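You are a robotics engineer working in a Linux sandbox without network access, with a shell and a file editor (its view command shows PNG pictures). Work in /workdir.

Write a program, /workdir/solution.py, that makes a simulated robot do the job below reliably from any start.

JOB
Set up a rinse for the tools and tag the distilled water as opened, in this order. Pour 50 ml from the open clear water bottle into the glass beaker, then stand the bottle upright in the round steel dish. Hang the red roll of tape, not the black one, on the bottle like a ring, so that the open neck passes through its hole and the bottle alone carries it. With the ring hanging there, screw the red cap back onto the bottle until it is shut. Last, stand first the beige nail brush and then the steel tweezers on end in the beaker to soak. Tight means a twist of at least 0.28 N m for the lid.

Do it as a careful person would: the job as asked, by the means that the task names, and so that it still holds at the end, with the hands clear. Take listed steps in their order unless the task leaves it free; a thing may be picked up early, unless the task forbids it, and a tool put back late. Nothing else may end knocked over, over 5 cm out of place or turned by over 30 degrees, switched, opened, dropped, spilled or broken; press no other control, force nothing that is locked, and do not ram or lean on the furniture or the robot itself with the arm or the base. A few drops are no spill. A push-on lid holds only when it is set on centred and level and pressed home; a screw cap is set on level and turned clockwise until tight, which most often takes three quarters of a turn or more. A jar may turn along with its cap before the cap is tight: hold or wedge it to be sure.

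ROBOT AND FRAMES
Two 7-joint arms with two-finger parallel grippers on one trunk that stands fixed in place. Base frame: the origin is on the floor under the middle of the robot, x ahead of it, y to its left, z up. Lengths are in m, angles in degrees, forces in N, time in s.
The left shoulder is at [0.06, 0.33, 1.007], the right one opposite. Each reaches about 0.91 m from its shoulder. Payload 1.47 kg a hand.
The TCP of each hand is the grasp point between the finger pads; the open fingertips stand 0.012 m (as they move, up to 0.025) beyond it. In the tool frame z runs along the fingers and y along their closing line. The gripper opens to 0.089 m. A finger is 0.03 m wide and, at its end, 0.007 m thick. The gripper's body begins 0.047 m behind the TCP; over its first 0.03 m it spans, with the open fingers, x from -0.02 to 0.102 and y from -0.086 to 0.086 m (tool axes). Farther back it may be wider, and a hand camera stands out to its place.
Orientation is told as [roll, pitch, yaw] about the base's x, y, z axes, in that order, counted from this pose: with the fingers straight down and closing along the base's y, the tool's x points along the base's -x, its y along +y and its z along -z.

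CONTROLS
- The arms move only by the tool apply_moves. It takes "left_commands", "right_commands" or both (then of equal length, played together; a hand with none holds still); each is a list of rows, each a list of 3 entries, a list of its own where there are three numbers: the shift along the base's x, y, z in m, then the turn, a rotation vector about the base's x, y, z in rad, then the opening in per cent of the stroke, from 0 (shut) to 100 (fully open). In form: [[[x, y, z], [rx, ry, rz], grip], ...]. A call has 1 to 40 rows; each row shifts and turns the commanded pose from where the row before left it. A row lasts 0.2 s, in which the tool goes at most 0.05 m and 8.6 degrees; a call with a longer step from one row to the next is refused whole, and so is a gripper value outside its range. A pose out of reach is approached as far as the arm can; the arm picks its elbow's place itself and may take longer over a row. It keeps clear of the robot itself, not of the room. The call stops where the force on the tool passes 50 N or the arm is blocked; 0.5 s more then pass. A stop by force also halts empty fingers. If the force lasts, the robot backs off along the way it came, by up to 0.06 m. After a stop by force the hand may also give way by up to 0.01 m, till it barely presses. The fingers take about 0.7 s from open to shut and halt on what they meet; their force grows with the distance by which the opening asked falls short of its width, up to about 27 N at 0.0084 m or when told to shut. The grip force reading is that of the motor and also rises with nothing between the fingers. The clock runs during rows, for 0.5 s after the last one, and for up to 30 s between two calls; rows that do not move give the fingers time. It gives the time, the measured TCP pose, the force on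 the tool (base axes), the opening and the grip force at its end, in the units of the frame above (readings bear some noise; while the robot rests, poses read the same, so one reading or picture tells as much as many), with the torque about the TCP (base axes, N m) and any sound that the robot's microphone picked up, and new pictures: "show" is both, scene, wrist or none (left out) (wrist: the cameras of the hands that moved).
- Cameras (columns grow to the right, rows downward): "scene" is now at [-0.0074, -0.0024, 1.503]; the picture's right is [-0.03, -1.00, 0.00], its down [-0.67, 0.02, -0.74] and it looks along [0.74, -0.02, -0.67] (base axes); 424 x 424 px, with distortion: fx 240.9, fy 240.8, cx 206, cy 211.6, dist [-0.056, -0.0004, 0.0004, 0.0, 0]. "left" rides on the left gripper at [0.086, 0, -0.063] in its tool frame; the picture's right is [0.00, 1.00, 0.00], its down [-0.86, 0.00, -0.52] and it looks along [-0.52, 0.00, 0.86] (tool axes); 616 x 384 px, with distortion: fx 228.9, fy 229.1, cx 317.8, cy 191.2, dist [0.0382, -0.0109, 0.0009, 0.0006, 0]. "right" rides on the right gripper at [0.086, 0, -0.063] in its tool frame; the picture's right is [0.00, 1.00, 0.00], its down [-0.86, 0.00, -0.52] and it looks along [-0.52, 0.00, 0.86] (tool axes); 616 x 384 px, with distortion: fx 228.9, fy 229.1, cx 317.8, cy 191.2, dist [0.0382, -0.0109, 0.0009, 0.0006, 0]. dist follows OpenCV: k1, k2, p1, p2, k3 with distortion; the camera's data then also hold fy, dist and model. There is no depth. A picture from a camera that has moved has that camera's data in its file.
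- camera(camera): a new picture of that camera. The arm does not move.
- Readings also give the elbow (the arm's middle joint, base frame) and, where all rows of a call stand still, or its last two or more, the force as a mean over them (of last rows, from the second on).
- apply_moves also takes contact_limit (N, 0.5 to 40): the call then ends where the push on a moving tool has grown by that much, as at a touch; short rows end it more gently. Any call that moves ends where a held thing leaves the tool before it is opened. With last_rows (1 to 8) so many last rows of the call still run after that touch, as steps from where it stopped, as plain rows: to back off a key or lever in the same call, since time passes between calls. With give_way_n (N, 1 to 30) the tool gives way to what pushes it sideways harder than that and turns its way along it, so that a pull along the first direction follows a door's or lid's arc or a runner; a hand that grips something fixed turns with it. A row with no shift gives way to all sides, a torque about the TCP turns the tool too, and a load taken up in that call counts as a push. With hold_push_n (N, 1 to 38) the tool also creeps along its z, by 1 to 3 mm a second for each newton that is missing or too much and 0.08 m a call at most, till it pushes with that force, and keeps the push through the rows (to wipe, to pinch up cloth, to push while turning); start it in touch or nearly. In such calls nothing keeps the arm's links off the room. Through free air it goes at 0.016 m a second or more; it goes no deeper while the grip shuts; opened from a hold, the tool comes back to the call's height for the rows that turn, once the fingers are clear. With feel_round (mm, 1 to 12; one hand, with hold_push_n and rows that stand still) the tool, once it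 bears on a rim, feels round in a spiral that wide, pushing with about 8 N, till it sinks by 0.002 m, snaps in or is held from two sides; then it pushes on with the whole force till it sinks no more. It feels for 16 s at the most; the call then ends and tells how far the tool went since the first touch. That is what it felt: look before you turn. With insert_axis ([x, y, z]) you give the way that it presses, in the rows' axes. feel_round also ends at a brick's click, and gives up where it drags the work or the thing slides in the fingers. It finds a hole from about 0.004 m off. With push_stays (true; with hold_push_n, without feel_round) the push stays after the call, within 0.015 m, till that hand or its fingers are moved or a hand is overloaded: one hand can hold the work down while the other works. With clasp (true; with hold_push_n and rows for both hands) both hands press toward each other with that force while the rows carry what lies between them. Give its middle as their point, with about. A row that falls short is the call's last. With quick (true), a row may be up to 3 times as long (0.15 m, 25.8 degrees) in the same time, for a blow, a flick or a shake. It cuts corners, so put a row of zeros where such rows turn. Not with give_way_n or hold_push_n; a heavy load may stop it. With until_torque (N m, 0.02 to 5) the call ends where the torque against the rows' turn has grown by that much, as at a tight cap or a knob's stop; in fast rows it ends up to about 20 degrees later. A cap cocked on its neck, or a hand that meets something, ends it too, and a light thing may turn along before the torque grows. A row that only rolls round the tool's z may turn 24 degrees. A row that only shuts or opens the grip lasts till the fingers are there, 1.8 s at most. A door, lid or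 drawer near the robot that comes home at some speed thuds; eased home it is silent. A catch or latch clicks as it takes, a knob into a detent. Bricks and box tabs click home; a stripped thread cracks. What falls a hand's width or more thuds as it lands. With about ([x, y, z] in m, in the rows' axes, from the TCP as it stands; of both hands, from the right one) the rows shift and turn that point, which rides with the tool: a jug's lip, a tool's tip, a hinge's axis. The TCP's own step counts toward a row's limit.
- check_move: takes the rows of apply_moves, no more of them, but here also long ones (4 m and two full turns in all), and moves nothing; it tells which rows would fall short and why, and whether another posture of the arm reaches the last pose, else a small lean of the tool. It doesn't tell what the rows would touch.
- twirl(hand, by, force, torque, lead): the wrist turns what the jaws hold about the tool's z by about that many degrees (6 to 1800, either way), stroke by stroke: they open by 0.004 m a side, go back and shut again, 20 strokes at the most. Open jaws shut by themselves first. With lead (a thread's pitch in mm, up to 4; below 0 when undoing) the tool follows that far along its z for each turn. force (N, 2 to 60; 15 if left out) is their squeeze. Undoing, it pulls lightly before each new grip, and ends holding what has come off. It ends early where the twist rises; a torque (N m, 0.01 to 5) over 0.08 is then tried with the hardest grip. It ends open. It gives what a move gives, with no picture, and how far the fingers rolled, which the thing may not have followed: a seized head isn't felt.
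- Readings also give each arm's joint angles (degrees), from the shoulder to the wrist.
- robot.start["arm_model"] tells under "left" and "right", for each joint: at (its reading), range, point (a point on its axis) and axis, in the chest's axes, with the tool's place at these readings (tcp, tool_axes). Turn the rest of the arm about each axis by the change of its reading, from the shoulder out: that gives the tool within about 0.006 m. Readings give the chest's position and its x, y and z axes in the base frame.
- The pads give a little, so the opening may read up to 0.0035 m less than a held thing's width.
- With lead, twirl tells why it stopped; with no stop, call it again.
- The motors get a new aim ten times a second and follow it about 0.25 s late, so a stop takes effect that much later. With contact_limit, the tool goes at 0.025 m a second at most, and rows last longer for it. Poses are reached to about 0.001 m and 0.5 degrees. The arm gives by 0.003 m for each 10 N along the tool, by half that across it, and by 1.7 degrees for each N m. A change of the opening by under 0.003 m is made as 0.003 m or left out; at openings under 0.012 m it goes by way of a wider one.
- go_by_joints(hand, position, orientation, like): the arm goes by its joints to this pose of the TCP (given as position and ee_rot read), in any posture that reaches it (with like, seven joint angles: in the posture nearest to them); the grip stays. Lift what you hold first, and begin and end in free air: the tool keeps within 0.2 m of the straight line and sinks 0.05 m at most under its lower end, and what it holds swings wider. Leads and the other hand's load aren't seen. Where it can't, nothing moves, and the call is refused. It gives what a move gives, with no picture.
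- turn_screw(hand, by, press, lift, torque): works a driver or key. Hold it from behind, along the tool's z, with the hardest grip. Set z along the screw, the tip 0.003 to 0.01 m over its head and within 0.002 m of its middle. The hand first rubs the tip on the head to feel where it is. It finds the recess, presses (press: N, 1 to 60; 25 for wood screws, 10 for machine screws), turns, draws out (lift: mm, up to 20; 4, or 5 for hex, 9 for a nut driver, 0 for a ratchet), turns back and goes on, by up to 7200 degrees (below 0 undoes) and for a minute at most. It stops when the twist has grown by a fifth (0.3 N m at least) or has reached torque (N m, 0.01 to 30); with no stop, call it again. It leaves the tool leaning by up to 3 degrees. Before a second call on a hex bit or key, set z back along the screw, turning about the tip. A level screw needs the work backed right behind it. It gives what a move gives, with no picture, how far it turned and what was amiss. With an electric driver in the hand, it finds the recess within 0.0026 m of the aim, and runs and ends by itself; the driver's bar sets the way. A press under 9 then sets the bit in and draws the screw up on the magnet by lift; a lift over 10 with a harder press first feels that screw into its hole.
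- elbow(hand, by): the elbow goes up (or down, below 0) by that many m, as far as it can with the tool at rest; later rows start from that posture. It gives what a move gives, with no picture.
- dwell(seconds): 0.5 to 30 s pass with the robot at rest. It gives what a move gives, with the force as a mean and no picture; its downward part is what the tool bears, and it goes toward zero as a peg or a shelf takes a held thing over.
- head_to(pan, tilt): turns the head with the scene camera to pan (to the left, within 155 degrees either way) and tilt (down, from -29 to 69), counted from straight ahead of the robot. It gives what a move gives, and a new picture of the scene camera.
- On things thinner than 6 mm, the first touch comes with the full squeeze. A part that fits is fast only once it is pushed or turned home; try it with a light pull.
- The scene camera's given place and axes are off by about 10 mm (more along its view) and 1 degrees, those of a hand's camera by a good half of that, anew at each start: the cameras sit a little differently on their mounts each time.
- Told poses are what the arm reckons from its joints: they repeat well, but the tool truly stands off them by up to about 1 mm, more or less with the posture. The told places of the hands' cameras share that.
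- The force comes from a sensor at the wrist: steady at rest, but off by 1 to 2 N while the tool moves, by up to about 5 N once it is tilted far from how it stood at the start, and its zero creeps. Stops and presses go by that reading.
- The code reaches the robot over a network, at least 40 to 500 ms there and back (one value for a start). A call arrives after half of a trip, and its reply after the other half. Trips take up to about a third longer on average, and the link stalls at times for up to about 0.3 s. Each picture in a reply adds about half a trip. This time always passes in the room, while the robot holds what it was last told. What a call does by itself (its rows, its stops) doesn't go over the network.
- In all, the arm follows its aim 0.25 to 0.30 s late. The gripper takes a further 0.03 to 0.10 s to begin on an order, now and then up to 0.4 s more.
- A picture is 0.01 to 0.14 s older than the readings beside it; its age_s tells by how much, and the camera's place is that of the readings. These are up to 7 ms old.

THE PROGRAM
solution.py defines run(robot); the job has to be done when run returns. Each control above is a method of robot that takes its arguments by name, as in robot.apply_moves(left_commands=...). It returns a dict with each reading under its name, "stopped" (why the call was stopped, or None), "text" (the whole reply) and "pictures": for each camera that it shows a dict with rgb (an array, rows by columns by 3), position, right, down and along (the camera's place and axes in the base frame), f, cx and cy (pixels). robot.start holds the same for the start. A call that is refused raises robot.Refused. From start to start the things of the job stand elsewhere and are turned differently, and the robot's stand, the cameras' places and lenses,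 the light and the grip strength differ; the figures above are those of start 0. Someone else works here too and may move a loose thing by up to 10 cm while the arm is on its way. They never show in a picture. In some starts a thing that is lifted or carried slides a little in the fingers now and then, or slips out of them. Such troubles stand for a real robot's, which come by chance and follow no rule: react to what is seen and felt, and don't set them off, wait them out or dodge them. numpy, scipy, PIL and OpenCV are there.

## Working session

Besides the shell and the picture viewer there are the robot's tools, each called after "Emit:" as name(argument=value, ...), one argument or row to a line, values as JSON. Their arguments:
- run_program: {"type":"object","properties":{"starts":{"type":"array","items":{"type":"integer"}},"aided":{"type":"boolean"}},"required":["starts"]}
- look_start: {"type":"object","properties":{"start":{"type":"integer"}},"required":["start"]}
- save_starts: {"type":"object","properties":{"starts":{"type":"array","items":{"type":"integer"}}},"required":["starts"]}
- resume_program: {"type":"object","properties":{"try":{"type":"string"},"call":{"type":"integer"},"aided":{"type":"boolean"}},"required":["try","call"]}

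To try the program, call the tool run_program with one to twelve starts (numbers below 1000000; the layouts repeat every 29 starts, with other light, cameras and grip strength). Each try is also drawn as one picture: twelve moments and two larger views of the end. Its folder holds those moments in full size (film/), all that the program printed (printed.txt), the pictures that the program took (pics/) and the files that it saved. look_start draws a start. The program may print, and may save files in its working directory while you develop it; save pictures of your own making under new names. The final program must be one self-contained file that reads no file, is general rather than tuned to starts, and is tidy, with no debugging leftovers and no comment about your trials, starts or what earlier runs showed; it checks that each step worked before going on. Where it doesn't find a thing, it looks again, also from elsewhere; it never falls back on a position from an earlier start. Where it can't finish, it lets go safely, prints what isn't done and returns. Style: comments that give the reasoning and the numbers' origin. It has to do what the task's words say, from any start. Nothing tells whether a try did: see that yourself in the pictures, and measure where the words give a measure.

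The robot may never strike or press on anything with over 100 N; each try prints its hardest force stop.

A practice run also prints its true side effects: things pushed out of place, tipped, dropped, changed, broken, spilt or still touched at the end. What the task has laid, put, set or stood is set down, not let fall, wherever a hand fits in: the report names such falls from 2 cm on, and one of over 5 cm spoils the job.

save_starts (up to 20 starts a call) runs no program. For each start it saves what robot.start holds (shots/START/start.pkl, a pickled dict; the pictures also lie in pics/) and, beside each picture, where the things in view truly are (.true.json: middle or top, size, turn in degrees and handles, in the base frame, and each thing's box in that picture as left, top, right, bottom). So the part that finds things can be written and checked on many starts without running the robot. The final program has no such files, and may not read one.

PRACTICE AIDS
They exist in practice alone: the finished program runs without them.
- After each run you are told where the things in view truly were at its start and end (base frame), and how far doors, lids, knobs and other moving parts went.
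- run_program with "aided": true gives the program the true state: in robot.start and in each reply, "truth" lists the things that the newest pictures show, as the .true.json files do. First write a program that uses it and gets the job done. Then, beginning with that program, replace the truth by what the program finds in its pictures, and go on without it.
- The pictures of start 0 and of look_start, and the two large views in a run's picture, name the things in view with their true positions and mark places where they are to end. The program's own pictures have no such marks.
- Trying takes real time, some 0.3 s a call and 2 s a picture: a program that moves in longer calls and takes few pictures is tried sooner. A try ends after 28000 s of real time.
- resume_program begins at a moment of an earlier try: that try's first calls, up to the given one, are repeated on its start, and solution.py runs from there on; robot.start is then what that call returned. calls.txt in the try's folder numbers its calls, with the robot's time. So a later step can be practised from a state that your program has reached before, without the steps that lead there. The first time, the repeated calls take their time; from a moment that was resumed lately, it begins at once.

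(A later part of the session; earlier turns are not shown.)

```bash
cd /workdir; cat src/a_base.py src/b_camera.py
```

```text
"""Pour 50 ml, stand the bottle in the dish, ring it with tape, cap it, and soak two tools.

The right hand pours, holds the bottle and moves the tools; the left hand brings the tape and
the cap. Everything is found with the two hand cameras, which are first calibrated against the
bench and the fingers. Lengths are in m, forces in N, and a pose is a 4 x 4 matrix.
"""
import warnings
from dataclasses import dataclass
from functools import cached_property

import cv2
import numpy as np
from scipy.sparse import coo_matrix
from scipy.sparse.csgraph import connected_components
from scipy.spatial.transform import Rotation

# Sizes of the bench and of the things on it, as measured. Heights count from a thing's foot.
BENCH = 0.75
BOTTLE_R, BOTTLE_H, SHOULDER_H, NECK_H = 0.038, 0.243, 0.16, 0.218
MOUTH_R = 0.014
COLLAR_R, COLLAR_LOW, COLLAR_TOP = 0.0170, 0.2195, 0.2235    # the red band under the thread
LABEL_TOP = 0.143                                           # its top stripe is teal
BEAKER_R, BEAKER_H, BEAKER_WALL, BEAKER_FLOOR = 0.0355, 0.095, 0.002, 0.004
DISH_R, DISH_H, DISH_FLOOR, DISH_FLOOR_R = 0.0755, 0.042, 0.014, 0.047
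TAPE_R, TAPE_CORE_R, TAPE_HOLE_R, TAPE_H = 0.031, 0.0205, 0.0175, 0.019
CAP_R, CAP_H = 0.0175, 0.022
BRUSH = np.array([0.095, 0.036, 0.034])
TWEEZERS = np.array([0.120, 0.011, 0.009])

X, Y, UP = np.eye(3)
HANDS = ('left', 'right')
STROKE = 0.089
FINGERS_DOWN = np.diag([-1.0, 1.0, -1.0])                   # where roll, pitch and yaw are zero


class Trouble(Exception):
    """A step did not work; the message says how."""


# ------------------------------------------------------------------------------------ geometry

def unit(v):
    v = np.asarray(v, float)
    return v / np.linalg.norm(v, axis=-1, keepdims=True)


def heading(degrees):
    return np.array([np.cos(np.radians(degrees)), np.sin(np.radians(degrees)), 0.0])


def bearing(v):
    return np.degrees(np.arctan2(v[1], v[0]))


def pose(position=(0, 0, 0), axes=np.eye(3)):
    result = np.eye(4)
    result[:3, :3], result[:3, 3] = axes, position
    return result


def turn(axis, degrees):
    return Rotation.from_rotvec(np.radians(degrees) * np.asarray(axis, float)).as_matrix()


def nudge(six):
    """The pose made of a shift and a rotation vector."""
    return pose(six[:3], Rotation.from_rotvec(six[3:6]).as_matrix())


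def axes_from(z, x):
    """Axes with this z, and with their x as near to the given one as can be."""
    z = unit(z)
    x = unit(x - z * (x @ z))
    return np.column_stack([x, np.cross(z, x), z])


def from_angles(angles):
    return Rotation.from_euler('xyz', angles, degrees=True).as_matrix() @ FINGERS_DOWN


def to_angles(axes):
    with warnings.catch_warnings():
        warnings.simplefilter('ignore')      # a level tool is in gimbal lock, which does no harm
        return Rotation.from_matrix(axes @ FINGERS_DOWN).as_euler('xyz', degrees=True)


def shifted(frame, shift):
    return pose(frame[:3, 3] + shift, frame[:3, :3])


def backed(tool, distance):
    return shifted(tool, -distance * tool[:3, 2])


def at_height(frame, z):
    return shifted(frame, (z - frame[2, 3]) * UP)


def apply(frame, points):
    return points @ frame[:3, :3].T + frame[:3, 3]


def inverse(frame):
    return np.linalg.inv(frame)


def difference(a, b):
    """The shift and the rotation vector, in base axes, that lead from pose a to pose b."""
    return b[:3, 3] - a[:3, 3], Rotation.from_matrix(b[:3, :3] @ a[:3, :3].T).as_rotvec()


def apart(a, b):
    """The level distance between two poses."""
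    return np.linalg.norm(a[:2, 3] - b[:2, 3])


def lean(frame):
    """The angle in degrees between a frame's z and the vertical."""
    return np.degrees(np.arccos(np.clip(frame[2, 2], -1, 1)))


def circle(radius, z=0.0, count=36):
    a = np.linspace(0, 2 * np.pi, count, endpoint=False)
    return np.c_[radius * np.cos(a), radius * np.sin(a), np.full(count, z)]


def tip_reach(width):
    """How far the fingertips stand beyond the TCP; they swing on an arc (felt on the bench)."""
    return np.interp(width, [0.008, 0.0326, 0.062, STROKE], [0.025, 0.0244, 0.0205, 0.012])


# ------------------------------------------------------------------------------------- cameras

class Eye:
    """What is learnt about one hand camera: how it really sits, and how it shows the bench."""

    def __init__(self):
        self.mount = np.eye(4)
        self.wood = np.ones(3, np.float32)


class View:
    """One undistorted picture of a hand camera, with the tool's pose when it was taken."""

    def __init__(self, picture, eye, tool, width):
        self.eye, self.tool, self.width = eye, tool, width
        self.lens = np.array([[picture['f'], 0, picture['cx']],
                              [0, picture['fy'], picture['cy']], [0, 0, 1.0]])
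        self.told = pose(picture['position'],
                         np.column_stack([picture[k] for k in ('right', 'down', 'along')]))
        self.size = picture['rgb'].shape[1::-1]
        maps = cv2.initUndistortRectifyMap(self.lens, np.array(picture['dist'], float), None,
                                           self.lens, self.size, cv2.CV_32FC1)
        self.rgb = cv2.remap(picture['rgb'], *maps, cv2.INTER_CUBIC, None, cv2.BORDER_REPLICATE)
        self.covered = cv2.remap(np.ones(self.size[::-1], np.float32), *maps, cv2.INTER_LINEAR)

    @property
    def camera(self):
        return self.told @ self.eye.mount

    def project(self, points, camera=None):
        p = apply(inverse(self.camera if camera is None else camera), points) @ self.lens.T
        return p[..., :2] / np.maximum(p[..., 2:], 1e-3)

    def rays(self, pixels):
        """Directions in the camera's own axes."""
        return np.c_[pixels, np.ones(len(pixels))] @ np.linalg.inv(self.lens).T

    def hide(self, points):
        """Leave out of all searches the part of the picture that this convex body covers."""
        hull = cv2.convexHull(np.clip(self.project(points), -5000, 5000).astype(np.int32))
        cv2.fillConvexPoly(self.clear, hull, 0)

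    @cached_property
    def clear(self):
        """1 where the picture shows the room, 0 on the hand's own fingers."""
        mask = self.covered.copy()
        tip, inner = tip_reach(self.width), self.width / 2
        plate = [[x, y, z] for x in (-0.016, 0.016) for y in (inner - 0.001, inner + 0.014)
                 for z in (tip - 0.002, tip - 0.05)]
        link = [[x, y, z] for x in (-0.012, 0.016)
                for y, z in ((inner - 0.004, tip - 0.045), (inner + 0.016, tip - 0.04),
                             (0.06 + 0.6 * inner, tip - 0.075), (inner - 0.004, tip - 0.07))]
        for part in (plate, link):
            for side in (1, -1):
                pixels = self.project(apply(self.tool, np.array(part) * [1, side, 1]))
                cv2.fillConvexPoly(mask, cv2.convexHull(pixels.astype(np.int32)), 0)
        return mask

    # Colours are divided by that of the bench, which cancels the camera's cast: bare wood then
    # has equal channels in light and in shadow.
    @cached_property
    def colour(self):
        return cv2.GaussianBlur(self.rgb.astype(np.float32), (0, 0), 0.7) / self.eye.wood

    @cached_property
    def grey(self):
        return self.colour.mean(2)

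    @cached_property
    def redness(self):
        r, g = self.colour[..., 0], self.colour[..., 1]
        return (r - g) / (r + g + 0.1)

    @cached_property
    def yellowness(self):
        g, b = self.colour[..., 1], self.colour[..., 2]
        return (g - b) / (g + b + 0.1)

    @cached_property
    def red_level(self):
        """Unlike the ratio above this is linear, so a blurred edge stays in its place."""
        return self.colour[..., 0] - self.colour[..., 1]

    @cached_property
    def warm_level(self):
        return self.colour[..., 0] - self.colour[..., 2]

    @cached_property
    def thin_dark(self):
        """By what share a line of up to 9 px is darker than its surroundings."""
        around = cv2.morphologyEx(self.grey, cv2.MORPH_CLOSE,
                                  cv2.getStructuringElement(cv2.MORPH_ELLIPSE, (9, 9)))
        return (around - self.grey) / (around + 0.05)


def sample(image, pixels):
    pixels = pixels.astype(np.float32).reshape(len(pixels), -1, 2)
    return cv2.remap(image, pixels, None, cv2.INTER_LINEAR)


def edge_offsets(image, pixels, normals, reach):
    """How far along each normal the image falls most steeply (in px), and by how much."""
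    steps = np.arange(-reach - 1.5, reach + 1.6, 0.5)
    profile = sample(image, pixels[:, None] + steps[:, None] * normals[:, None])
    fall = profile[:, :-4] - profile[:, 4:]
    return peak_offsets(fall, steps[2:-2], reach)


def line_offsets(image, pixels, normals, reach):
    """How far along each normal the middle of a bright line lies (in px), and its strength."""
    steps = np.arange(-reach - 1, reach + 1.1, 0.5)
    profile = sample(image, pixels[:, None] + steps[:, None] * normals[:, None])
    return peak_offsets((profile[:, :-2] + profile[:, 1:-1] + profile[:, 2:]) / 3,
                        steps[1:-1], reach)


def peak_offsets(response, steps, reach):
    """The best local peak of each row, nearer ones preferred, to a fraction of a step."""
    before, middle, after = response[:, :-2], response[:, 1:-1], response[:, 2:]
    peaks = np.where((middle >= before) & (middle > after), middle, 0)
    best = np.argmax(peaks * (1 - 0.5 * (steps[1:-1] / reach) ** 2), 1)
    rows = np.arange(len(best))
    a, b, c = before[rows, best], middle[rows, best], after[rows, best]
    fraction = np.clip(0.5 * (a - c) / np.minimum(a - 2 * b + c, -1e-9), -0.5, 0.5)
    return steps[1:-1][best] + fraction * (steps[1] - steps[0]), peaks[rows, best]


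def gauss_newton(residuals, x, spread):
    """One least-squares step. Both the residuals and x / spread count as unit normal errors."""
    r = residuals(x)
    slopes = np.stack([(residuals(x + 0.01 * d) - r) / 0.01 for d in np.diag(spread)], 1)
    return x - spread * np.linalg.solve(slopes.T @ slopes + np.eye(len(x)),
                                        slopes.T @ r + x / spread)


def match_features(views):
    """Points of the bench seen in several views: each sighting's point, view and ray."""
    sift = cv2.SIFT_create(1500, contrastThreshold=0.02, enable_precise_upscale=True)
    rays, codes = [], []
    for view in views:
        keys, code = sift.detectAndCompute(cv2.cvtColor(view.rgb, cv2.COLOR_RGB2GRAY), None)
        sharp = np.array([k.size < 12 for k in keys])
        rays.append(view.rays(np.array([k.pt for k in keys]))[sharp])
        codes.append(np.sqrt(code / code.sum(1, keepdims=True))[sharp])
    first = np.cumsum([0] + [len(r) for r in rays])
    pairs = []
    for i, one in enumerate(views):
        for j, other in enumerate(views[:i]):
            likeness = codes[i] @ codes[j].T
            b, best = likeness.argmax(1), likeness.max(1)
            mutual = likeness.argmax(0)[b] == np.arange(len(b))
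            likeness[np.arange(len(b)), b] = -1
            a = np.nonzero(mutual & (1 - best < 0.64 * (1 - likeness.max(1))))[0]   # ratio 0.8
            b = b[a]
            # Keep the pairs whose rays meet near the bench, within twice the cameras' error.
            u, v = rays[i][a] @ one.told[:3, :3].T, rays[j][b] @ other.told[:3, :3].T
            base, normal = other.told[:3, 3] - one.told[:3, 3], np.cross(u, v)
            s, t = ((np.cross(base, w) * normal).sum(1) / ((normal ** 2).sum(1) + 1e-12)
                    for w in (v, u))
            point = one.told[:3, 3] + u * s[:, None]
            miss = np.linalg.norm(u * s[:, None] - base - v * t[:, None], axis=1)
            good = ((miss < 0.025) & (abs(point[:, 2] - BENCH - 0.07) < 0.13)
                    & (np.minimum(s, t) > 0.15) & (np.maximum(s, t) < 0.8))
            pairs.append(np.c_[a[good] + first[i], b[good] + first[j]])
    pairs = np.vstack(pairs)
    graph = coo_matrix((np.ones(len(pairs)), pairs.T), (first[-1], first[-1]))
    label = connected_components(graph, directed=False)[1]
    seen_in = np.repeat(np.arange(len(views)), np.diff(first))
    sightings = np.bincount(label)
    distinct = np.bincount(np.unique(np.c_[label, seen_in], axis=0)[:, 0])
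    keep = ((sightings >= 2) & (sightings == distinct))[label]
    return np.unique(label[keep], return_inverse=True)[1], seen_in[keep], np.vstack(rays)[keep]


def finger_outline():
    """Points on the outline of the open fingers, in tool axes, and points just outside it.

    The figures are the edges as they show in calibrated pictures: the pad's end and its lower
    edge, then the end and the outer edge of the face toward the camera.
    """
    edges = [([9, 44.15, 8.73], [-9, 44.15, 8.73], [0, 0, 1], 8),
             ([-14.78, 44.15, 2], [-14.78, 44.15, -18], [-1, 0, 0], 10),
             ([15, 47, 8.16], [15, 49.5, 8.16], [0, 0, 1], 3),
             ([15, 51.31, 4], [15, 51.31, -3], [0, 1, 0], 5)]
    points = np.vstack([np.linspace(a, b, n) for a, b, _, n in edges])
    outside = points + np.vstack([[out] * n for _, _, out, n in edges])
    along = points + np.vstack([[unit(np.subtract(b, a))] * n for a, b, _, n in edges])
    return [np.vstack([p, p * [1, -1, 1]]) / 1000 for p in (points, along, outside)]


def calibrate(views):
    """Find how the two cameras really sit on their hands, from views with open fingers.

    The rays to each matched point must meet, and each camera must see its own fingers where
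    they are. The first fixes the far field, the second the near field where the grasps happen.
    """
    eyes = list(dict.fromkeys(view.eye for view in views))
    owner = np.array([eyes.index(view.eye) for view in views])
    point, seen_in, rays = match_features(views)
    told = np.array([view.told for view in views])
    focal = views[0].lens[0, 0]

    def misses(x, weight):
        # Besides the two mounts, each view has its own small error: that of the arm's pose.
        six = x[:12].reshape(2, 6)[owner] + x[12:].reshape(-1, 6)
        origin = (told[:, :3, 3] + np.einsum('vij,vj->vi', told[:, :3, :3], six[:, :3]))[seen_in]
        axes = (told[:, :3, :3] @ Rotation.from_rotvec(six[:, 3:]).as_matrix())[seen_in]
        d = unit(np.einsum('nij,nj->ni', axes, rays))
        across = (np.eye(3) - d[:, :, None] * d[:, None]) * weight[:, None, None]
        terms = np.concatenate([across, across @ origin[..., None]], 2).reshape(-1, 12)
        sums = np.stack([np.bincount(point, t) for t in terms.T], 1).reshape(-1, 3, 4)
        places = np.linalg.solve(sums[..., :3] + 1e-9 * np.eye(3), sums[..., 3:])[..., 0]
        local = np.einsum('nij,ni->nj', axes, places[point] - origin)
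        return (local[:, :2] / local[:, 2:] - rays[:, :2]) * focal, local[:, 2]

    def finger_edges(k, x):
        # The brightest of all views shows the black fingers against a light ground.
        own = [view for view in views if view.eye is eyes[k]]
        view, camera = own[-1], own[-1].told @ nudge(x[6 * k:6 * k + 6])
        points, along, outside = (apply(view.tool, p) for p in finger_outline())
        pixels = view.project(points, camera)
        normals = unit(view.project(along, camera) - pixels)[:, ::-1] * [1, -1]
        normals *= np.sign(((view.project(outside, camera) - pixels) * normals).sum(1))[:, None]
        dark = -np.max([v.rgb.mean(2, dtype=np.float32) for v in own], 0)
        offsets, strength = edge_offsets(dark, pixels, normals, 6)
        target = pixels + offsets[:, None] * normals
        return lambda x: (strength > 15) * ((view.project(
            points, view.told @ nudge(x[6 * k:6 * k + 6])) - target) * normals).sum(1)

    spread = np.r_[np.tile([0.004] * 3 + [0.008] * 3, 2),
                   np.tile([0.0004] * 3 + [0.0007] * 3, len(views))]
    x, weight, fingers = np.zeros(len(spread)), np.ones(len(point)), []
    for stage, scale in enumerate([4, 2, 1, 0.6, 0.4, 0.4, 0.4]):       # px; tightening
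        miss, depth = misses(x, weight)
        trust = 1 / (1 + (miss ** 2).sum(1) / scale ** 2) ** (1 if scale > 0.5 else 2)
        weight = trust * (0.4 / np.maximum(depth, 0.1)) ** 2 + 1e-6
        if stage >= 5:
            fingers = [finger_edges(k, x) for k in range(2)]
        finger_trust = [1 / np.sqrt(1 + (f(x) / (7 - stage)) ** 2) for f in fingers]
        x = gauss_newton(lambda x: np.concatenate(
            [(misses(x, weight)[0] * np.sqrt(trust)[:, None]).ravel() / 0.3]
            + [f(x) * t / 0.6 for f, t in zip(fingers, finger_trust)]), x, spread)
    for k, eye in enumerate(eyes):
        eye.mount = nudge(x[6 * k:6 * k + 6])
    return int((np.linalg.norm(misses(x, weight)[0], axis=1) < 0.5).sum())


def learn_wood(views):
    """Most of the bench within the arms' reach is bare, so its median colour is the wood's."""
    grid = np.stack(np.meshgrid(np.arange(0.5, 0.76, 0.005), np.arange(-0.45, 0.6, 0.005),
                                [BENCH]), -1).reshape(-1, 3)
    for eye in {view.eye for view in views}:
        colours = []
        for view in (v for v in views if v.eye is eye):
            pixels = view.project(grid)
            colours.append(sample(view.rgb, pixels)[sample(view.clear, pixels) > 0.99])
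        colours = np.vstack(colours).astype(np.float32) + 1
        level = colours.mean(1, keepdims=True)
        eye.wood = np.median(colours / level, 0) * np.median(level)
```

```bash
cd /workdir; cat src/c_find.py
```

```text
# ------------------------------------------------------------------------------ finding things
# A thing is found in two steps. Its cues are correlated with a map of the bench, made from all
# views at the cue's height; then its outlines are fitted to the edges in each picture.

def ramp(value, low, high):
    return np.clip((value - low) / (high - low), 0, 1)


# Against the bench's colour, red things have a redness near 0.5, the label's stripe -0.5 and the
# brush 0.13. Steel has a yellowness near -0.1, the brush 0.12 and the floor over 0.2.
def red(view):
    return ramp(view.redness, 0.2, 0.35)


def thin_red(view):
    return cv2.dilate(ramp(view.redness, 0.1, 0.22), np.ones((3, 3)))


def thin_teal(view):
    return cv2.dilate(ramp(-view.redness, 0.11, 0.2), np.ones((3, 3)))


def steel(view):
    return ramp(-view.yellowness, 0.03, 0.07) * ramp(-abs(view.redness), -0.16, -0.11)


def beige(view):
    return (ramp(view.redness, 0.05, 0.09) * ramp(-view.redness, -0.28, -0.21)
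            * ramp(view.yellowness, 0.02, 0.06) * ramp(view.redness - view.yellowness, -0.1, -0.05))


def streak(view):
    return ramp(view.thin_dark, 0.05, 0.25)


def bare(view):
    tint = np.maximum(abs(view.redness), abs(view.yellowness))
    return ramp(-tint, -0.06, -0.035) * ramp(view.grey, 0.35, 0.5) * (1 - streak(view))


def ring(inner, outer):
    return lambda u, v: (np.hypot(u, v) >= inner) & (np.hypot(u, v) <= outer)


def slab(length, width, aside=0.0):
    return lambda u, v: (abs(u) <= length / 2) & (abs(v - aside) <= width / 2)


def border(length, width, thickness):
    return lambda u, v: (slab(length + 2 * thickness, width + 2 * thickness)(u, v)
                         & ~slab(length, width)(u, v))


def cylinder(radius, low, top):
    return np.vstack([circle(radius, low), circle(radius, top)])


def rounded(length, width, radius, z):
    arc = circle(radius, z, 20) @ turn(UP, 9)
    return arc + np.sign(arc) * [length / 2 - radius, width / 2 - radius, 0]


@dataclass(eq=False)
class Outline:
    """The silhouette of a convex body, as an edge or as a line in one of a View's images."""
    body: np.ndarray
    image: str
    contrast: float          # the least that counts; below 0 where the image rises outward
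    search: callable = edge_offsets


@dataclass(eq=False)
class Kind:
    name: str
    cues: list               # (feature, height, a region that has it, a region that has not)
    outlines: list
    columns: list            # what it fills when it stands: (place along its x, radius, height)
    spheres: list = ()       # what it fills when it is carried
    long: bool = False       # whether it has a heading, along its x


def red_body(radius, low, top):
    return Outline(cylinder(radius, low, top), 'red_level', 0.05)


# The red outlines show up to 1 mm inside the true size, as the sides shade off toward them.
BOTTLE = Kind(
    'bottle',
    [(thin_red, COLLAR_TOP - 0.002, ring(0.014, 0.018), ring(0.026, 0.032)),
     (thin_teal, LABEL_TOP - 0.004, ring(0.035, 0.040), ring(0.054, 0.060))],
    [red_body(COLLAR_R, COLLAR_LOW, COLLAR_TOP)],
    [(0, BOTTLE_R, 0.18), (0, TAPE_R, 0.225), (0, CAP_R, BOTTLE_H + 0.006)],
    [[0, 0, h, BOTTLE_R] for h in (0.04, 0.07, 0.1, 0.13, SHOULDER_H)]
    + [[0, 0, 0.195, 0.023], [0, 0, 0.226, 0.018]] + [[*p, 0.01] for p in circle(0.029, 0.01, 8)])
BEAKER = Kind(
    'beaker',
    [(streak, BEAKER_H, ring(0.033, 0.036), ring(0.026, 0.030)),
     (streak, BEAKER_H, ring(0.033, 0.036), ring(0.040, 0.044))],
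    [Outline(circle(0.0347, BEAKER_H), 'thin_dark', 0.08, line_offsets)],
    [(0, BEAKER_R + 0.003, BEAKER_H)])
DISH = Kind(
    'dish',
    [(steel, DISH_H - 0.01, ring(0, 0.064), ring(0.082, 0.095))],
    [Outline(circle(DISH_R, DISH_H, 60), 'warm_level', -0.03)],
    [(0, DISH_R, DISH_H)])
TAPE = Kind(
    'red tape',
    [(red, TAPE_H, ring(0.023, 0.029), ring(0, 0.015)),
     (red, TAPE_H, ring(0.023, 0.029), ring(0.046, 0.052))],
    [red_body(0.0305, 0.0005, TAPE_H), Outline(circle(TAPE_CORE_R, TAPE_H), 'red_level', -0.05)],
    [(0, TAPE_R, TAPE_H)],
    [[*p, 0.011] for p in circle(0.022, TAPE_H / 2, 8)])
CAP = Kind(
    'cap',
    [(red, CAP_H, ring(0, 0.015), ring(0.023, 0.029))],
    [red_body(0.0163, 0.0005, CAP_H - 0.0005)],
    [(0, CAP_R, CAP_H)],
    [[0, 0, CAP_H / 2, 0.019]])
NAIL_BRUSH = Kind(
    'nail brush',
    [(beige, BRUSH[2] - 0.004, slab(0.088, 0.030), border(0.105, 0.048, 0.008))],
    [Outline(np.vstack([rounded(0.095, 0.036, 0.011, z) for z in (0.021, 0.030)]
                       + [rounded(0.089, 0.030, 0.008, BRUSH[2])]), 'red_level', 0.02)],
    [(x, 0.02, BRUSH[2]) for x in (-0.03, -0.01, 0.01, 0.03)],
    [[x, 0, BRUSH[2] / 2, 0.021] for x in (-0.03, -0.01, 0.01, 0.03)], long=True)
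STEEL_TWEEZERS = Kind(                                       # their x points to the tips
    'tweezers',
    [(streak, 0.004, slab(0.1, 0.007), border(0.14, 0.02, 0.006)),
     (bare, 0.004, slab(0.1, 0.008, 0.015), slab(0.1, 0.005)),
     (bare, 0.004, slab(0.1, 0.008, -0.015), slab(0.1, 0.005))],
    [Outline(np.array([[x, side * y, z] for side in (1, -1)
                       for x, y, heights in ((-0.06, 0.0012, (0, 0.009)), (0.02, 0.0042, (0, 0.009)),
                                             (0.06, 0.0055, (0.004, 0.005))) for z in heights]),
             'grey', -0.04)],
    [(x, 0.008, TWEEZERS[2]) for x in np.linspace(-0.055, 0.055, 8)],
    [[x, 0, TWEEZERS[2] / 2, 0.007] for x in np.linspace(-0.054, 0.054, 7)], long=True)
KINDS = (BOTTLE, BEAKER, DISH, TAPE, CAP, NAIL_BRUSH, STEEL_TWEEZERS)

CELL = 0.002
REACH = np.array([[0.36, -0.76], [0.88, 0.76]])              # the area in which the hands can work


def bench_map(views, feature, height, area):
    """A feature on a level plane, averaged over the views, and where it was seen at all."""
    columns, rows = np.ceil((area[1] - area[0]) / CELL).astype(int)
    cells = np.array([[CELL, 0, area[0, 0]], [0, CELL, area[0, 1]], [0, 0, height], [0, 0, 1]])
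    grid = np.stack([*np.meshgrid(np.arange(columns), np.arange(rows)),
                     np.ones((rows, columns))], -1).astype(np.float32)
    total, weights = np.zeros((2, rows, columns), np.float32)
    for view in views:
        warp = view.lens @ inverse(view.camera)[:3] @ cells
        value, clear = (cv2.warpPerspective(image, warp, (columns, rows),
                                            flags=cv2.INTER_LINEAR | cv2.WARP_INVERSE_MAP)
                        for image in (feature(view), view.clear))
        depth = grid @ warp[2].astype(np.float32)
        weight = clear * (depth > 0.02) / np.maximum(depth, 0.1) ** 2     # near views are sharper
        total += value * weight
        weights += weight
    return total / (weights + 1e-6), (weights > 0.5).astype(np.float32)


def candidates(kind, views, area, floor=BENCH, count=3):
    """The poses within the area at which the kind's cues fit best, with their scores."""
    area = area + [[-0.1], [0.1]]
    maps = {cue[:2]: None for cue in kind.cues}
    for feature, height in maps:
        value, seen = bench_map(views, feature, floor + height, area)
        maps[feature, height] = value / np.maximum(cv2.blur(seen, (15, 15)), 0.6)
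    x, y = np.meshgrid(*[np.arange(-48, 49) * CELL] * 2)
    headings, scores = np.arange(0, 180, 6) if kind.long else [0], []
    for angle in headings:
        c, s, _ = heading(angle)
        score = 1.0
        for feature, height, *regions in kind.cues:
            has, lacks = (region(c * x + s * y, c * y - s * x) for region in regions)
            kernel = (has / has.sum() - lacks / lacks.sum()).astype(np.float32)
            rim = min(np.argmax(kernel.any(0)), np.argmax(kernel.any(1)),
                      np.argmax(kernel.any(0)[::-1]), np.argmax(kernel.any(1)[::-1]))
            contrast = cv2.filter2D(maps[feature, height], -1, kernel[rim:97 - rim, rim:97 - rim])
            score = score * np.maximum(contrast[50:-50, 50:-50], 0)
        scores.append(score)
    best, which = np.max(scores, 0) ** (1 / len(kind.cues)), np.argmax(scores, 0)
    found = []
    for _ in range(count):
        row, column = np.unravel_index(np.argmax(best), best.shape)
        place = area[0] + 0.1 + CELL * np.array([column, row])
        found.append((best[row, column], pose([*place, floor], turn(UP, headings[which[row, column]]))))
        cv2.circle(best, (int(column), int(row)), 20, -1, -1)
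    return found


def silhouette(view, body):
    """Points along the outline that a convex body shows, their pixels and outward normals."""
    pixels = view.project(body)
    hull = cv2.convexHull(pixels.astype(np.float32), returnPoints=False)[:, 0]
    a, b = hull, np.roll(hull, -1)
    lengths = np.linalg.norm(pixels[b] - pixels[a], axis=1)
    ends = np.cumsum(lengths)
    marks = np.linspace(0, ends[-1], int(np.clip(ends[-1] / 3, 24, 100)), endpoint=False)
    side = np.searchsorted(ends, marks, 'right')
    share = 1 - (ends[side] - marks) / lengths[side]
    points = body[a[side]] + share[:, None] * (body[b[side]] - body[a[side]])
    normals = unit(pixels[b[side]] - pixels[a[side]])[:, ::-1] * [1, -1]
    return points, view.project(points), normals


def fit(kind, views, guess, spread, about=None, slack=0.006):
    """Fit a thing's outlines to the pictures, starting up to `slack` off.

    `spread` is how far the pose may differ from the guess (shifts, then turns in rad) in the
    frame `about`. Returns the pose and the share of the visible outline that was found on it.
    """
    about = guess if about is None else about
    x, support = np.zeros(6), 0.0

    def change(x):
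        return about @ nudge(x) @ inverse(about)

    for share in (1, 0.6, 0.3, 0.15, 0):
        now, sightings, hits, shown = change(x) @ guess, [], 0.0, 1e-6
        for view in views:
            for outline in kind.outlines:
                body = apply(now, outline.body)
                depth = apply(inverse(view.camera), body)[:, 2]
                if depth.min() < 0.015:
                    continue
                points, pixels, normals = silhouette(view, body)
                scale = view.lens[0, 0] / depth.mean()                   # px to the metre
                reach = round(max(2.5, min(slack * share * scale, 25)) * 2) / 2
                visible = np.min([sample(view.clear, pixels + d * normals)[:, 0]
                                  for d in (-2, 2)], 0) > 0.99
                image = np.sign(outline.contrast) * getattr(view, outline.image)
                offsets, strength = outline.search(image.astype(np.float32), pixels, normals, reach)
                found = visible & (strength > abs(outline.contrast))
                trust = found / np.sqrt(1 + (offsets / (0.35 * reach)) ** 2)
                sightings.append((view, apply(inverse(change(x)), points),
                                  pixels + offsets[:, None] * normals, normals * trust[:, None]))
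                hits += scale * (found & (abs(offsets) < max(1.5, 0.001 * scale))).sum()
                shown += scale * visible.sum()
        if not sightings or hits == 0:
            return guess, 0.0
        x = gauss_newton(lambda x: np.concatenate(
            [((view.project(apply(change(x), points)) - target) * normals).sum(1)
             for view, points, target, normals in sightings]), x, np.maximum(spread, 1e-6))
        support = hits / shown
    return change(x) @ guess, support


def standing(kind):
    """The spread of a thing that rests on a level surface."""
    return np.array([0.01, 0.01, 0, 0, 0, 0.1 * kind.long])


def from_closed_end(views, guess):
    """Place the tweezers by their closed end, which is dark and abrupt; the tips fade away."""
    along, across = np.arange(-0.1, 0.1005, 0.001), np.arange(-0.014, 0.0145, 0.001)
    points = apply(guess, np.stack(np.meshgrid(across, along, 0.004), -1)[:, :, 0, [1, 0, 2]])
    total, weights = np.zeros((2, len(along)))
    for view in views:
        pixels = view.project(points)
        grey = sample(view.grey, pixels)
        around = cv2.morphologyEx(grey, cv2.MORPH_CLOSE, np.ones((1, 15)))
        weight = (sample(view.clear, pixels).min(1) > 0.99) / np.linalg.norm(view.camera[:3, 3] - guess[:3, 3]) ** 4
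        total += weight * np.clip(((around - grey) / (around + 0.05))[:, 8:-8].max(1), 0, 0.4)
        weights += weight
    dark = total / (weights + 1e-6)
    # What the darkness is weighed with, in mm from the closed end: bare, body, arms, tips, bare.
    pattern = np.repeat([-1 / 8, 1 / 16, 0.5 / 74, 0, -0.3 / 8], [8, 16, 74, 32, 8])
    scores = np.array([np.correlate(profile, pattern) for profile in (dark, dark[::-1])])
    flipped, start = np.unravel_index(np.argmax(scores), scores.shape)
    middle = along[start + 8] - 0.0005 + TWEEZERS[0] / 2
    return guess @ pose(axes=turn(UP, 180 * flipped)) @ pose(middle * X)


def find(kind, views, area, floor=BENCH):
    """Where the thing stands, or None: both its cues and its outlines have to be there."""
    best, best_merit = None, 0.0
    for score, guess in candidates(kind, views, area, floor):
        if score < 0.15:
            continue
        spread = standing(kind)
        if kind is STEEL_TWEEZERS:
            guess, spread[0] = from_closed_end(views, guess), 0
        place, support = fit(kind, views, guess, spread)
        if support > 0.4 and score * support > best_merit:
            best, best_merit = place, score * support
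    return best


def bench_area(views):
    """The corners of the bench's front part, where there is bare wood and so room for things."""
    wood = bench_map(views, bare, BENCH, REACH)[0] > 0.5
    front = np.argmax(wood.mean(0) > 0.3)
    rows = np.nonzero(wood[:, front + 10:front + 100].mean(1) > 0.3)[0]
    low = REACH[0] + CELL * np.array([front, rows[0]])
    return np.array([low, [min(low[0] + 0.36, REACH[1, 0]), REACH[0, 1] + CELL * rows[-1]]])
```

```bash
cd /workdir; cat src/d_arm.py; cat dev/core.py dev/t12.py
```

```text
# ------------------------------------------------------------------------------- the arm model
# Bodies are sets of spheres (x, y, z, radius); obstacles are upright columns (x, y, radius, top).

NO_SPHERES = np.zeros((0, 4))
PALM = np.array([[0, y, -0.073, 0.026] for y in (-0.026, 0, 0.026)]
                + [[0, y, -0.115, 0.035] for y in (-0.015, 0.015)]
                + [[0, 0, z, 0.045] for z in (-0.16, -0.21, -0.26)]
                + [[0.09, 0, -0.08, 0.027], [0.06, 0, -0.11, 0.012],      # the camera on its stalk
                   [-0.042, 0, -0.108, 0.026]])                           # the box opposite it
POSTS = np.array([[-0.03, 0, 0.08, 1.6], [0.06, 0.33, 0.06, 1.07], [0.06, -0.33, 0.06, 1.07]])
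CLUTTER = 0.03               # the small things that lie about near the job are lower than this
HIGH = 1.12                  # a TCP up here carries the tools well over everything


def finger_spheres(width):
    tip, inner = tip_reach(width), width / 2
    one = np.array([[x, inner + 0.0035, tip - 0.004, 0.004] for x in (-0.011, 0.011)]
                   + [[x, inner + 0.0065, tip - 0.022, 0.007] for x in (-0.009, 0.009)]
                   + [[0, inner + 0.008, tip - 0.048, 0.014],
                      [0, 0.048 + 0.337 * width, tip - 0.083, 0.012]])
    return np.vstack([one, one * [1, -1, 1, 1]])


def placed(frames, spheres):
    """Spheres given in a frame's own axes, for one frame or a stack of them."""
    centres = spheres[:, :3] @ np.swapaxes(frames[..., :3, :3], -1, -2) + frames[..., None, :3, 3]
    return np.concatenate([centres, np.broadcast_to(spheres[:, 3:], centres.shape[:-1] + (1,))], -1)


def column_gap(spheres, columns):
    if not len(columns) or not spheres.shape[-2]:
        return np.ones(spheres.shape[:-2])
    s = spheres[..., None, :]
    out = np.hypot(s[..., 0] - columns[:, 0], s[..., 1] - columns[:, 1]) - columns[:, 2]
    over = s[..., 2] - columns[:, 3]
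    gap = np.where((out > 0) & (over > 0), np.hypot(out, over), np.maximum(out, over))
    return (gap - s[..., 3]).min((-1, -2))


def sphere_gap(spheres, others):
    squares = ((spheres[..., :3] ** 2).sum(-1)[..., None] + (others[:, :3] ** 2).sum(-1)
               - 2 * spheres[..., :3] @ others[:, :3].T)
    return (np.sqrt(np.maximum(squares, 0)) - spheres[..., 3:] - others[:, 3]).min((-1, -2))


class Arm:
    """Forward and inverse kinematics, for many postures at once."""

    def __init__(self, start, name):
        model = start['arm_model'][name]
        chest = pose(start['chest position'], np.array(start['chest axes']).T)
        self.at = np.radians(model['at'])
        self.points = apply(chest, np.array(model['point']))
        self.axes = unit(np.array(model['axis']) @ chest[:3, :3].T)
        self.tool = chest @ pose(
            model['tcp'], Rotation.from_matrix(np.array(model['tool_axes']).T).as_matrix())
        self.twists = np.zeros((7, 4, 4))
        for twist, axis, point in zip(self.twists, self.axes, self.points):
            twist[:3, :3] = np.cross(np.eye(3), axis)
            twist[:3, 3] = -np.cross(axis, point)
        # The elbow is straight at 23 degrees, and folds the arm onto itself beyond about 160.
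        limits = np.array(model['range'], float) + [3, -3]
        limits[3], limits[5, 1] = (28, 162), 150
        self.low, self.high = np.radians(limits).T

    def forward(self, q):
        """The tool's pose, and each joint's point and axis."""
        frame, points, axes = np.eye(4), [], []
        for twist, point, axis, angle in zip(self.twists, self.points, self.axes, (q - self.at).T):
            angle = angle[:, None, None]
            frame = frame @ (np.eye(4) + np.sin(angle) * twist + (1 - np.cos(angle)) * (twist @ twist))
            points.append(frame[:, :3, :3] @ point + frame[:, :3, 3])
            axes.append(frame[:, :3, :3] @ axis)
        return frame @ self.tool, np.stack(points, 1), np.stack(axes, 1)

    def solve(self, targets, q, steps):
        """Damped least-norm steps toward the targets, which is how the rows move the arm too."""
        for step in range(steps + 1):
            tool, points, axes = self.forward(q)
            spin = 0.5 * np.cross(tool[:, :3, :3], targets[:, :3, :3], axis=1).sum(2)
            error = np.c_[targets[:, :3, 3] - tool[:, :3, 3], 0.3 * spin]
            if step == steps:
                facing = np.einsum('nij,nij->n', tool[:, :3, :3], targets[:, :3, :3]) > 2
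                return q, facing & (np.linalg.norm(error, axis=1) < 0.001)
            slopes = np.concatenate([np.cross(axes, tool[:, None, :3, 3] - points), 0.3 * axes], 2)
            change = (slopes @ np.linalg.solve(np.swapaxes(slopes, 1, 2) @ slopes + 1e-4 * np.eye(6),
                                               error[..., None]))[..., 0]
            change /= np.maximum(1, abs(change).max(1, keepdims=True) / 0.5)
            q = np.clip(q + change, self.low, self.high)

    def links(self, q):
        """Spheres over the upper arm, the elbow, the forearm and the wrist."""
        points = self.forward(q.reshape(-1, 7))[1]
        shoulder, elbow, wrist = points[:, 0], points[:, 3], points[:, 5]
        centres = [(shoulder + elbow) / 2] + [elbow + s * (wrist - elbow) for s in np.linspace(0, 1, 5)]
        radii = np.broadcast_to([[0.06], [0.07], [0.06], [0.06], [0.06], [0.055]], (len(points), 6, 1))
        return np.concatenate([np.stack(centres, 1), radii], 2).reshape(*q.shape[:-1], 6, 4)


# ------------------------------------------------------------------------------ planning moves

@dataclass
class Leg:
    """A straight move to a pose. `near` names the things that the hand is meant to come up to."""
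    tool: np.ndarray
    width: float
    load: np.ndarray = None  # spheres in tool axes
    near: tuple = ()


@dataclass
class Option:
    """One way of doing something: its legs, how much it is disliked, and the caller's note."""
    legs: list
    cost: float = 0.0
    note: object = None


def between(a, b, step=0.035, degrees=14):
    """Poses along the straight move from a to b, without a itself."""
    shift, spin = difference(a, b)
    count = int(np.ceil(max(np.linalg.norm(shift) / step,
                            np.degrees(np.linalg.norm(spin)) / degrees, 1e-6)))
    shares = np.arange(1, count + 1)[:, None] / count
    poses = np.tile(np.eye(4), (count, 1, 1))
    poses[:, :3, :3] = Rotation.from_rotvec(shares * spin).as_matrix() @ a[:3, :3]
    poses[:, :3, 3] = a[:3, 3] + shares * shift
    return poses


def tightness(gap):
    """The cost of passing this closely: none beyond 3 cm, and ruled out under 2 mm."""
    return np.where(gap < 0.002, np.inf, 2 * np.clip(1 - gap / 0.03, 0, 1) ** 2)


class Planner:
    """Weighs moves of one arm against the bench, the things on it and the other arm."""

    def __init__(self, arm, other_arm, columns, front):
        self.arm, self.other_arm, self.columns, self.front = arm, other_arm, columns, front

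    def columns_but(self, near=()):
        return np.vstack([NO_SPHERES] + [c for kind, c in self.columns.items() if kind not in near])

    def bench_gap(self, spheres):
        out = self.front - spheres[..., 0]
        over = spheres[..., 2] - BENCH - CLUTTER
        gap = np.where((out > 0) & (over > 0), np.hypot(out, over), np.maximum(out, over))
        return (gap - spheres[..., 3]).min(-1)

    def hand_gap(self, poses, leg):
        """How much room the hand and its load have at each pose."""
        tips = np.vstack([finger_spheres(leg.width), NO_SPHERES if leg.load is None else leg.load])
        body = placed(poses, np.vstack([PALM, tips]))
        low = body[..., :len(PALM), :] if leg.near else body
        return np.min([column_gap(body, self.columns_but(leg.near)), self.bench_gap(low) + 0.01,
                       column_gap(body, POSTS), sphere_gap(body, self.other_arm) - 0.005], 0)

    def link_gap(self, q):
        links = self.arm.links(q)
        return np.min([column_gap(links, self.columns_but()), self.bench_gap(links),
                       column_gap(links[..., :4, :], POSTS[:1]), column_gap(links[..., 4:, :], POSTS),
                       sphere_gap(links, self.other_arm) - 0.01], 0)

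    def path(self, start, legs):
        """The poses along the legs, and the least room that the hand has on the way."""
        poses, gap = [start[None]], 1.0
        for leg in legs:
            poses.append(between(poses[-1][-1], leg.tool))
            gap = min(gap, self.hand_gap(poses[-1], leg).min())
        return np.concatenate(poses), gap

    def follow(self, paths, q):
        """Follow each path from its posture. Returns the costs and the last postures."""
        length = max(map(len, paths))
        poses = np.stack([path[np.minimum(np.arange(length), len(path) - 1)] for path in paths])
        postures, cost = [q], np.zeros(len(q))
        for k in range(1, length):
            live = np.isfinite(cost) & (k < np.array([len(path) for path in paths]))
            q = q.copy()
            if live.any():
                q[live], reached = self.arm.solve(poses[live, k], q[live], 5)
                cost[live] += np.where(reached, 0, np.inf)
            postures.append(q)
        postures = np.stack(postures, 1)
        live = np.isfinite(cost)
        if live.any():
            way = postures[live]
            margin = np.degrees(np.minimum(way - self.arm.low, self.arm.high - way)[:, 1:].min((1, 2)))
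            jump = np.degrees(abs(np.diff(way, axis=1)).max((1, 2)))     # large near a singularity
            cost[live] += (np.clip(1 - margin / 20, 0, 1) ** 2 + np.clip(jump / 20 - 1, 0, None)
                           + tightness(self.link_gap(way).min(1) - 0.005))
        return cost, q

    def gate(self, tool):
        """A pose high over the given one, and near enough for the wrist to get up there."""
        high = at_height(tool, max(tool[2, 3], HIGH))
        wrist = backed(high, 0.247)[:3, 3] - self.arm.points[0]
        room = np.sqrt(max(0.6 ** 2 - wrist[2] ** 2, 0.09))
        return shifted(high, -unit(wrist * [1, 1, 0]) * max(np.hypot(*wrist[:2]) - room, 0))

    def shortlist(self, options, count=20):
        rated = [(option.cost + tightness(self.path(option.legs[0].tool, option.legs)[1]), option)
                 for option in options]
        rated = sorted((r for r in rated if np.isfinite(r[0])), key=lambda r: r[0])
        return rated[:count]

    def by_rows(self, here, q, first, rated):
        """Ways that keep the arm's posture: (cost, option, poses on the way, last posture).

        `first` is a leg that stays where the hand is; it tells what the hand is now close to.
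        """
        ways = []
        for cost, option in rated:
            entry = option.legs[0]
            rise = shifted(here, max(entry.tool[2, 3] - here[2, 3], 0.05) * UP)
            for extra, via in ((0, []), (0.15, [rise]), (0.15, [self.gate(entry.tool)]),
                               (0.3, [self.gate(here), self.gate(entry.tool)]),
                               (0.4, [rise, self.gate(here), self.gate(entry.tool)])):
                lead = [Leg(tool, entry.width, entry.load) for tool in via] + [entry]
                if via and np.allclose(via[0][:2, 3], here[:2, 3]):
                    lead[0].near = first.near
                poses, gap = self.path(here, lead)
                # A hand that is close to something already may move on, only not closer still.
                had = self.hand_gap(here[None], lead[0])[0]
                extra += tightness(gap + max(0.03 - had, 0) * (gap > had - 0.001))
                if np.isfinite(extra):
                    poses = np.concatenate([poses, self.path(entry.tool, option.legs[1:])[0][1:]])
                    ways.append((cost + extra + 0.01 * len(poses), option, via, poses))
        if not ways:
            return []
        costs, ends = self.follow([way[3] for way in ways], np.tile(q, (len(ways), 1)))
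        return [(way[0] + cost, way[1], way[2], end)
                for way, cost, end in zip(ways, costs, ends) if np.isfinite(cost)]

    def by_joints(self, q, rated, seeds=28):
        """Ways that begin in a new posture: (cost, option, that posture, last posture)."""
        starts = []
        for cost, option in rated:
            entry = option.legs[0]
            gate = self.gate(entry.tool)
            poses, gap = self.path(gate, [Leg(gate, entry.width, entry.load)] + option.legs)
            if gap >= 0.002:
                starts.append((cost + 0.01 * len(poses), option, poses))
        if not starts:
            return []
        index = np.repeat(np.arange(len(starts)), seeds)
        guesses = np.random.default_rng(0).uniform(self.arm.low, self.arm.high, (len(index), 7))
        guesses[:, :3] *= 0.6                                  # keeps the elbow mostly up
        postures, reached = self.arm.solve(np.stack([starts[i][2][0] for i in index]), guesses, 25)
        index, postures = index[reached], postures[reached]
        if not len(index):
            return []
        costs, ends = self.follow([starts[i][2] for i in index], postures)
        elbow_height = self.arm.links(ends)[:, 1, 2]
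        costs += 0.5 + 0.12 * abs(postures - q).max(1) + 3 * np.clip(1.1 - elbow_height, 0, None)
        return [(starts[i][0] + cost, starts[i][1], posture, end)
                for i, cost, posture, end in zip(index, costs, postures, ends) if np.isfinite(cost)]

    def joint_route(self, start, goal, leg):
        """Postures from one to the other, by way of a third where the direct swing is not clear.

        Each swing also meets go_by_joints' own bounds, so that it has no reason to go round.
        """
        spread = np.linspace(0, 1, 150)[:, None] * np.random.default_rng(0).normal(size=(150, 7))
        middles = np.clip((start + goal) / 2 + spread, self.arm.low + 0.1, self.arm.high - 0.1)
        shares = np.linspace(0, 1, 13)[:, None]

        def clear(a, b):
            q = a[:, None] + shares * (b - a)[:, None]
            poses = self.arm.forward(q.reshape(-1, 7))[0].reshape(*q.shape[:2], 4, 4)
            p = poses[..., :3, 3]
            line = p[:, :1] + shares * (p[:, -1:] - p[:, :1])
            return ((np.linalg.norm(p - line, axis=2).max(1) < 0.19)
                    & (p[..., 2].min(1) > np.minimum(p[:, 0, 2], p[:, -1, 2]) - 0.045)
                    & (self.hand_gap(poses, leg).min(1) > 0.03) & (self.link_gap(q).min(1) > 0.015))

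        if clear(start[None], goal[None])[0]:
            return [goal]
        good = clear(np.tile(start, (150, 1)), middles) & clear(middles, np.tile(goal, (150, 1)))
        return [middles[np.argmax(good)], goal] if good.any() else None

import glob,os,sys,pickle,time,json
_src=''.join(open(f).read() for f in sorted(glob.glob('/workdir/src/*.py')))
open('/tmp/core_built.py','w').write(_src)
sys.path.insert(0,'/tmp')
from core_built import *
import core_built as C
np.set_printoptions(precision=2,suppress=True,linewidth=180)
def tr(rep):
    t=rep['truth']
    return t['things'] if isinstance(t,dict) else t
def mkviews(L,eyes=None):
    eyes=eyes or {h:Eye() for h in HANDS}
    return [View(r['pictures'][h],eyes[h],pose(r[h+'_position'],from_angles(r[h+'_ee_rot'])),r[h+'_gripper_width']) for r in L for h in HANDS],eyes
def survey_views(f):
    L=pickle.load(open(f,'rb')); V,eyes=mkviews(L); cal=pickle.load(open('/workdir/dev/cal2.pkl','rb'))
    key=[k for k in cal if k.split('/')[-2]==f.split('/')[-2]][0]
    for h in HANDS: eyes[h].mount,eyes[h].wood=cal[key][h]
    return L,V
NAMES={BOTTLE:'distilled water bottle',BEAKER:'beaker',DISH:'parts dish',TAPE:'insulating tape',CAP:'lid',NAIL_BRUSH:'nail brush',STEEL_TWEEZERS:'tweezers'}
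def overlay(v,kind,p,size=260,pad=1.5,label=''):
    B=np.vstack([apply(p,o.body) for o in kind.outlines])
    if apply(inverse(v.camera),B)[:,2].min()<0.015: return np.zeros((size,size,3),np.uint8)
    uv=v.project(B); c=(uv.min(0)+uv.max(0))/2; r=np.ptp(uv,axis=0).max()/2*pad; s=size/(2*r)
    M=np.array([[s,0,size/2-s*c[0]],[0,s,size/2-s*c[1]]]); im=cv2.warpAffine(v.rgb,M,(size,size),flags=cv2.INTER_CUBIC)
    for o in kind.outlines:
        for q in silhouette(v,apply(p,o.body))[1]: cv2.circle(im,tuple(((q@M[:,:2].T+M[:,2])*16).astype(int)),12,(0,255,0),-1,cv2.LINE_AA,4)
    cv2.putText(im,label,(2,12),0,0.4,(255,255,0)); return im
def sheet(ims,cols,path='/workdir/v/a.png'):
    ims=list(ims)
    while len(ims)%cols: ims.append(np.zeros_like(ims[0]))
    cv2.imwrite(path,np.vstack([np.hstack(ims[i:i+cols]) for i in range(0,len(ims),cols)])[...,::-1])
def true_pose(T,k,near=None):
    tt=[t for t in T if t['name']==NAMES[k] and (k is not TAPE or t['size'][0]>0.058)]
    if not tt: return None
    t=tt[0]; return pose([*t.get('centre',t.get('top'))[:2],BENCH],turn(UP,t['yaw']))
from core import *
NAMES={BOTTLE:'distilled water bottle',BEAKER:'beaker',DISH:'parts dish',TAPE:'insulating tape',CAP:'lid',NAIL_BRUSH:'nail brush',STEEL_TWEEZERS:'tweezers'}
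R={k:[] for k in NAMES}
for f in sorted(glob.glob('../runs/006*/log.pkl')):
    L,V=survey_views(f); V=V[2:]; T=[t for r in L for t in tr(r)]
    WHOLE_BENCH=bench_area(V)
    for k,n in NAMES.items():
        t0=time.time(); c=candidates(k,V,WHOLE_BENCH); p=find(k,V,WHOLE_BENCH); dt=(time.time()-t0)/2
        fs=[fit(k,V,g,standing(k))[1] for s,g in c]
        tt=[t for t in T if t['name']==n]
        if p is None or not tt: R[k].append(f"{f[-10:-8]} None {tt[:1]} {np.array([s for s,g in c])} {np.array(fs)}"); continue
        t=min(tt,key=lambda t:np.linalg.norm(np.array(t.get('centre',t.get('top')))[:2]-p[:2,3]))
        e=(p[:2,3]-np.array(t.get('centre',t.get('top')))[:2])*1000; dy=(bearing(p[:3,0])-t['yaw']+180)%360-180
        R[k].append(f"{f[-10:-8]} {e[0]:.1f},{e[1]:.1f},{dy*k.long:.0f} "+' '.join(f'{s*100:.0f}/{u*100:.0f}' for (s,g),u in zip(c,fs))+f' {dt:.1f}s')
for k in R: print(k.name); print(' | '.join(R[k]))
```

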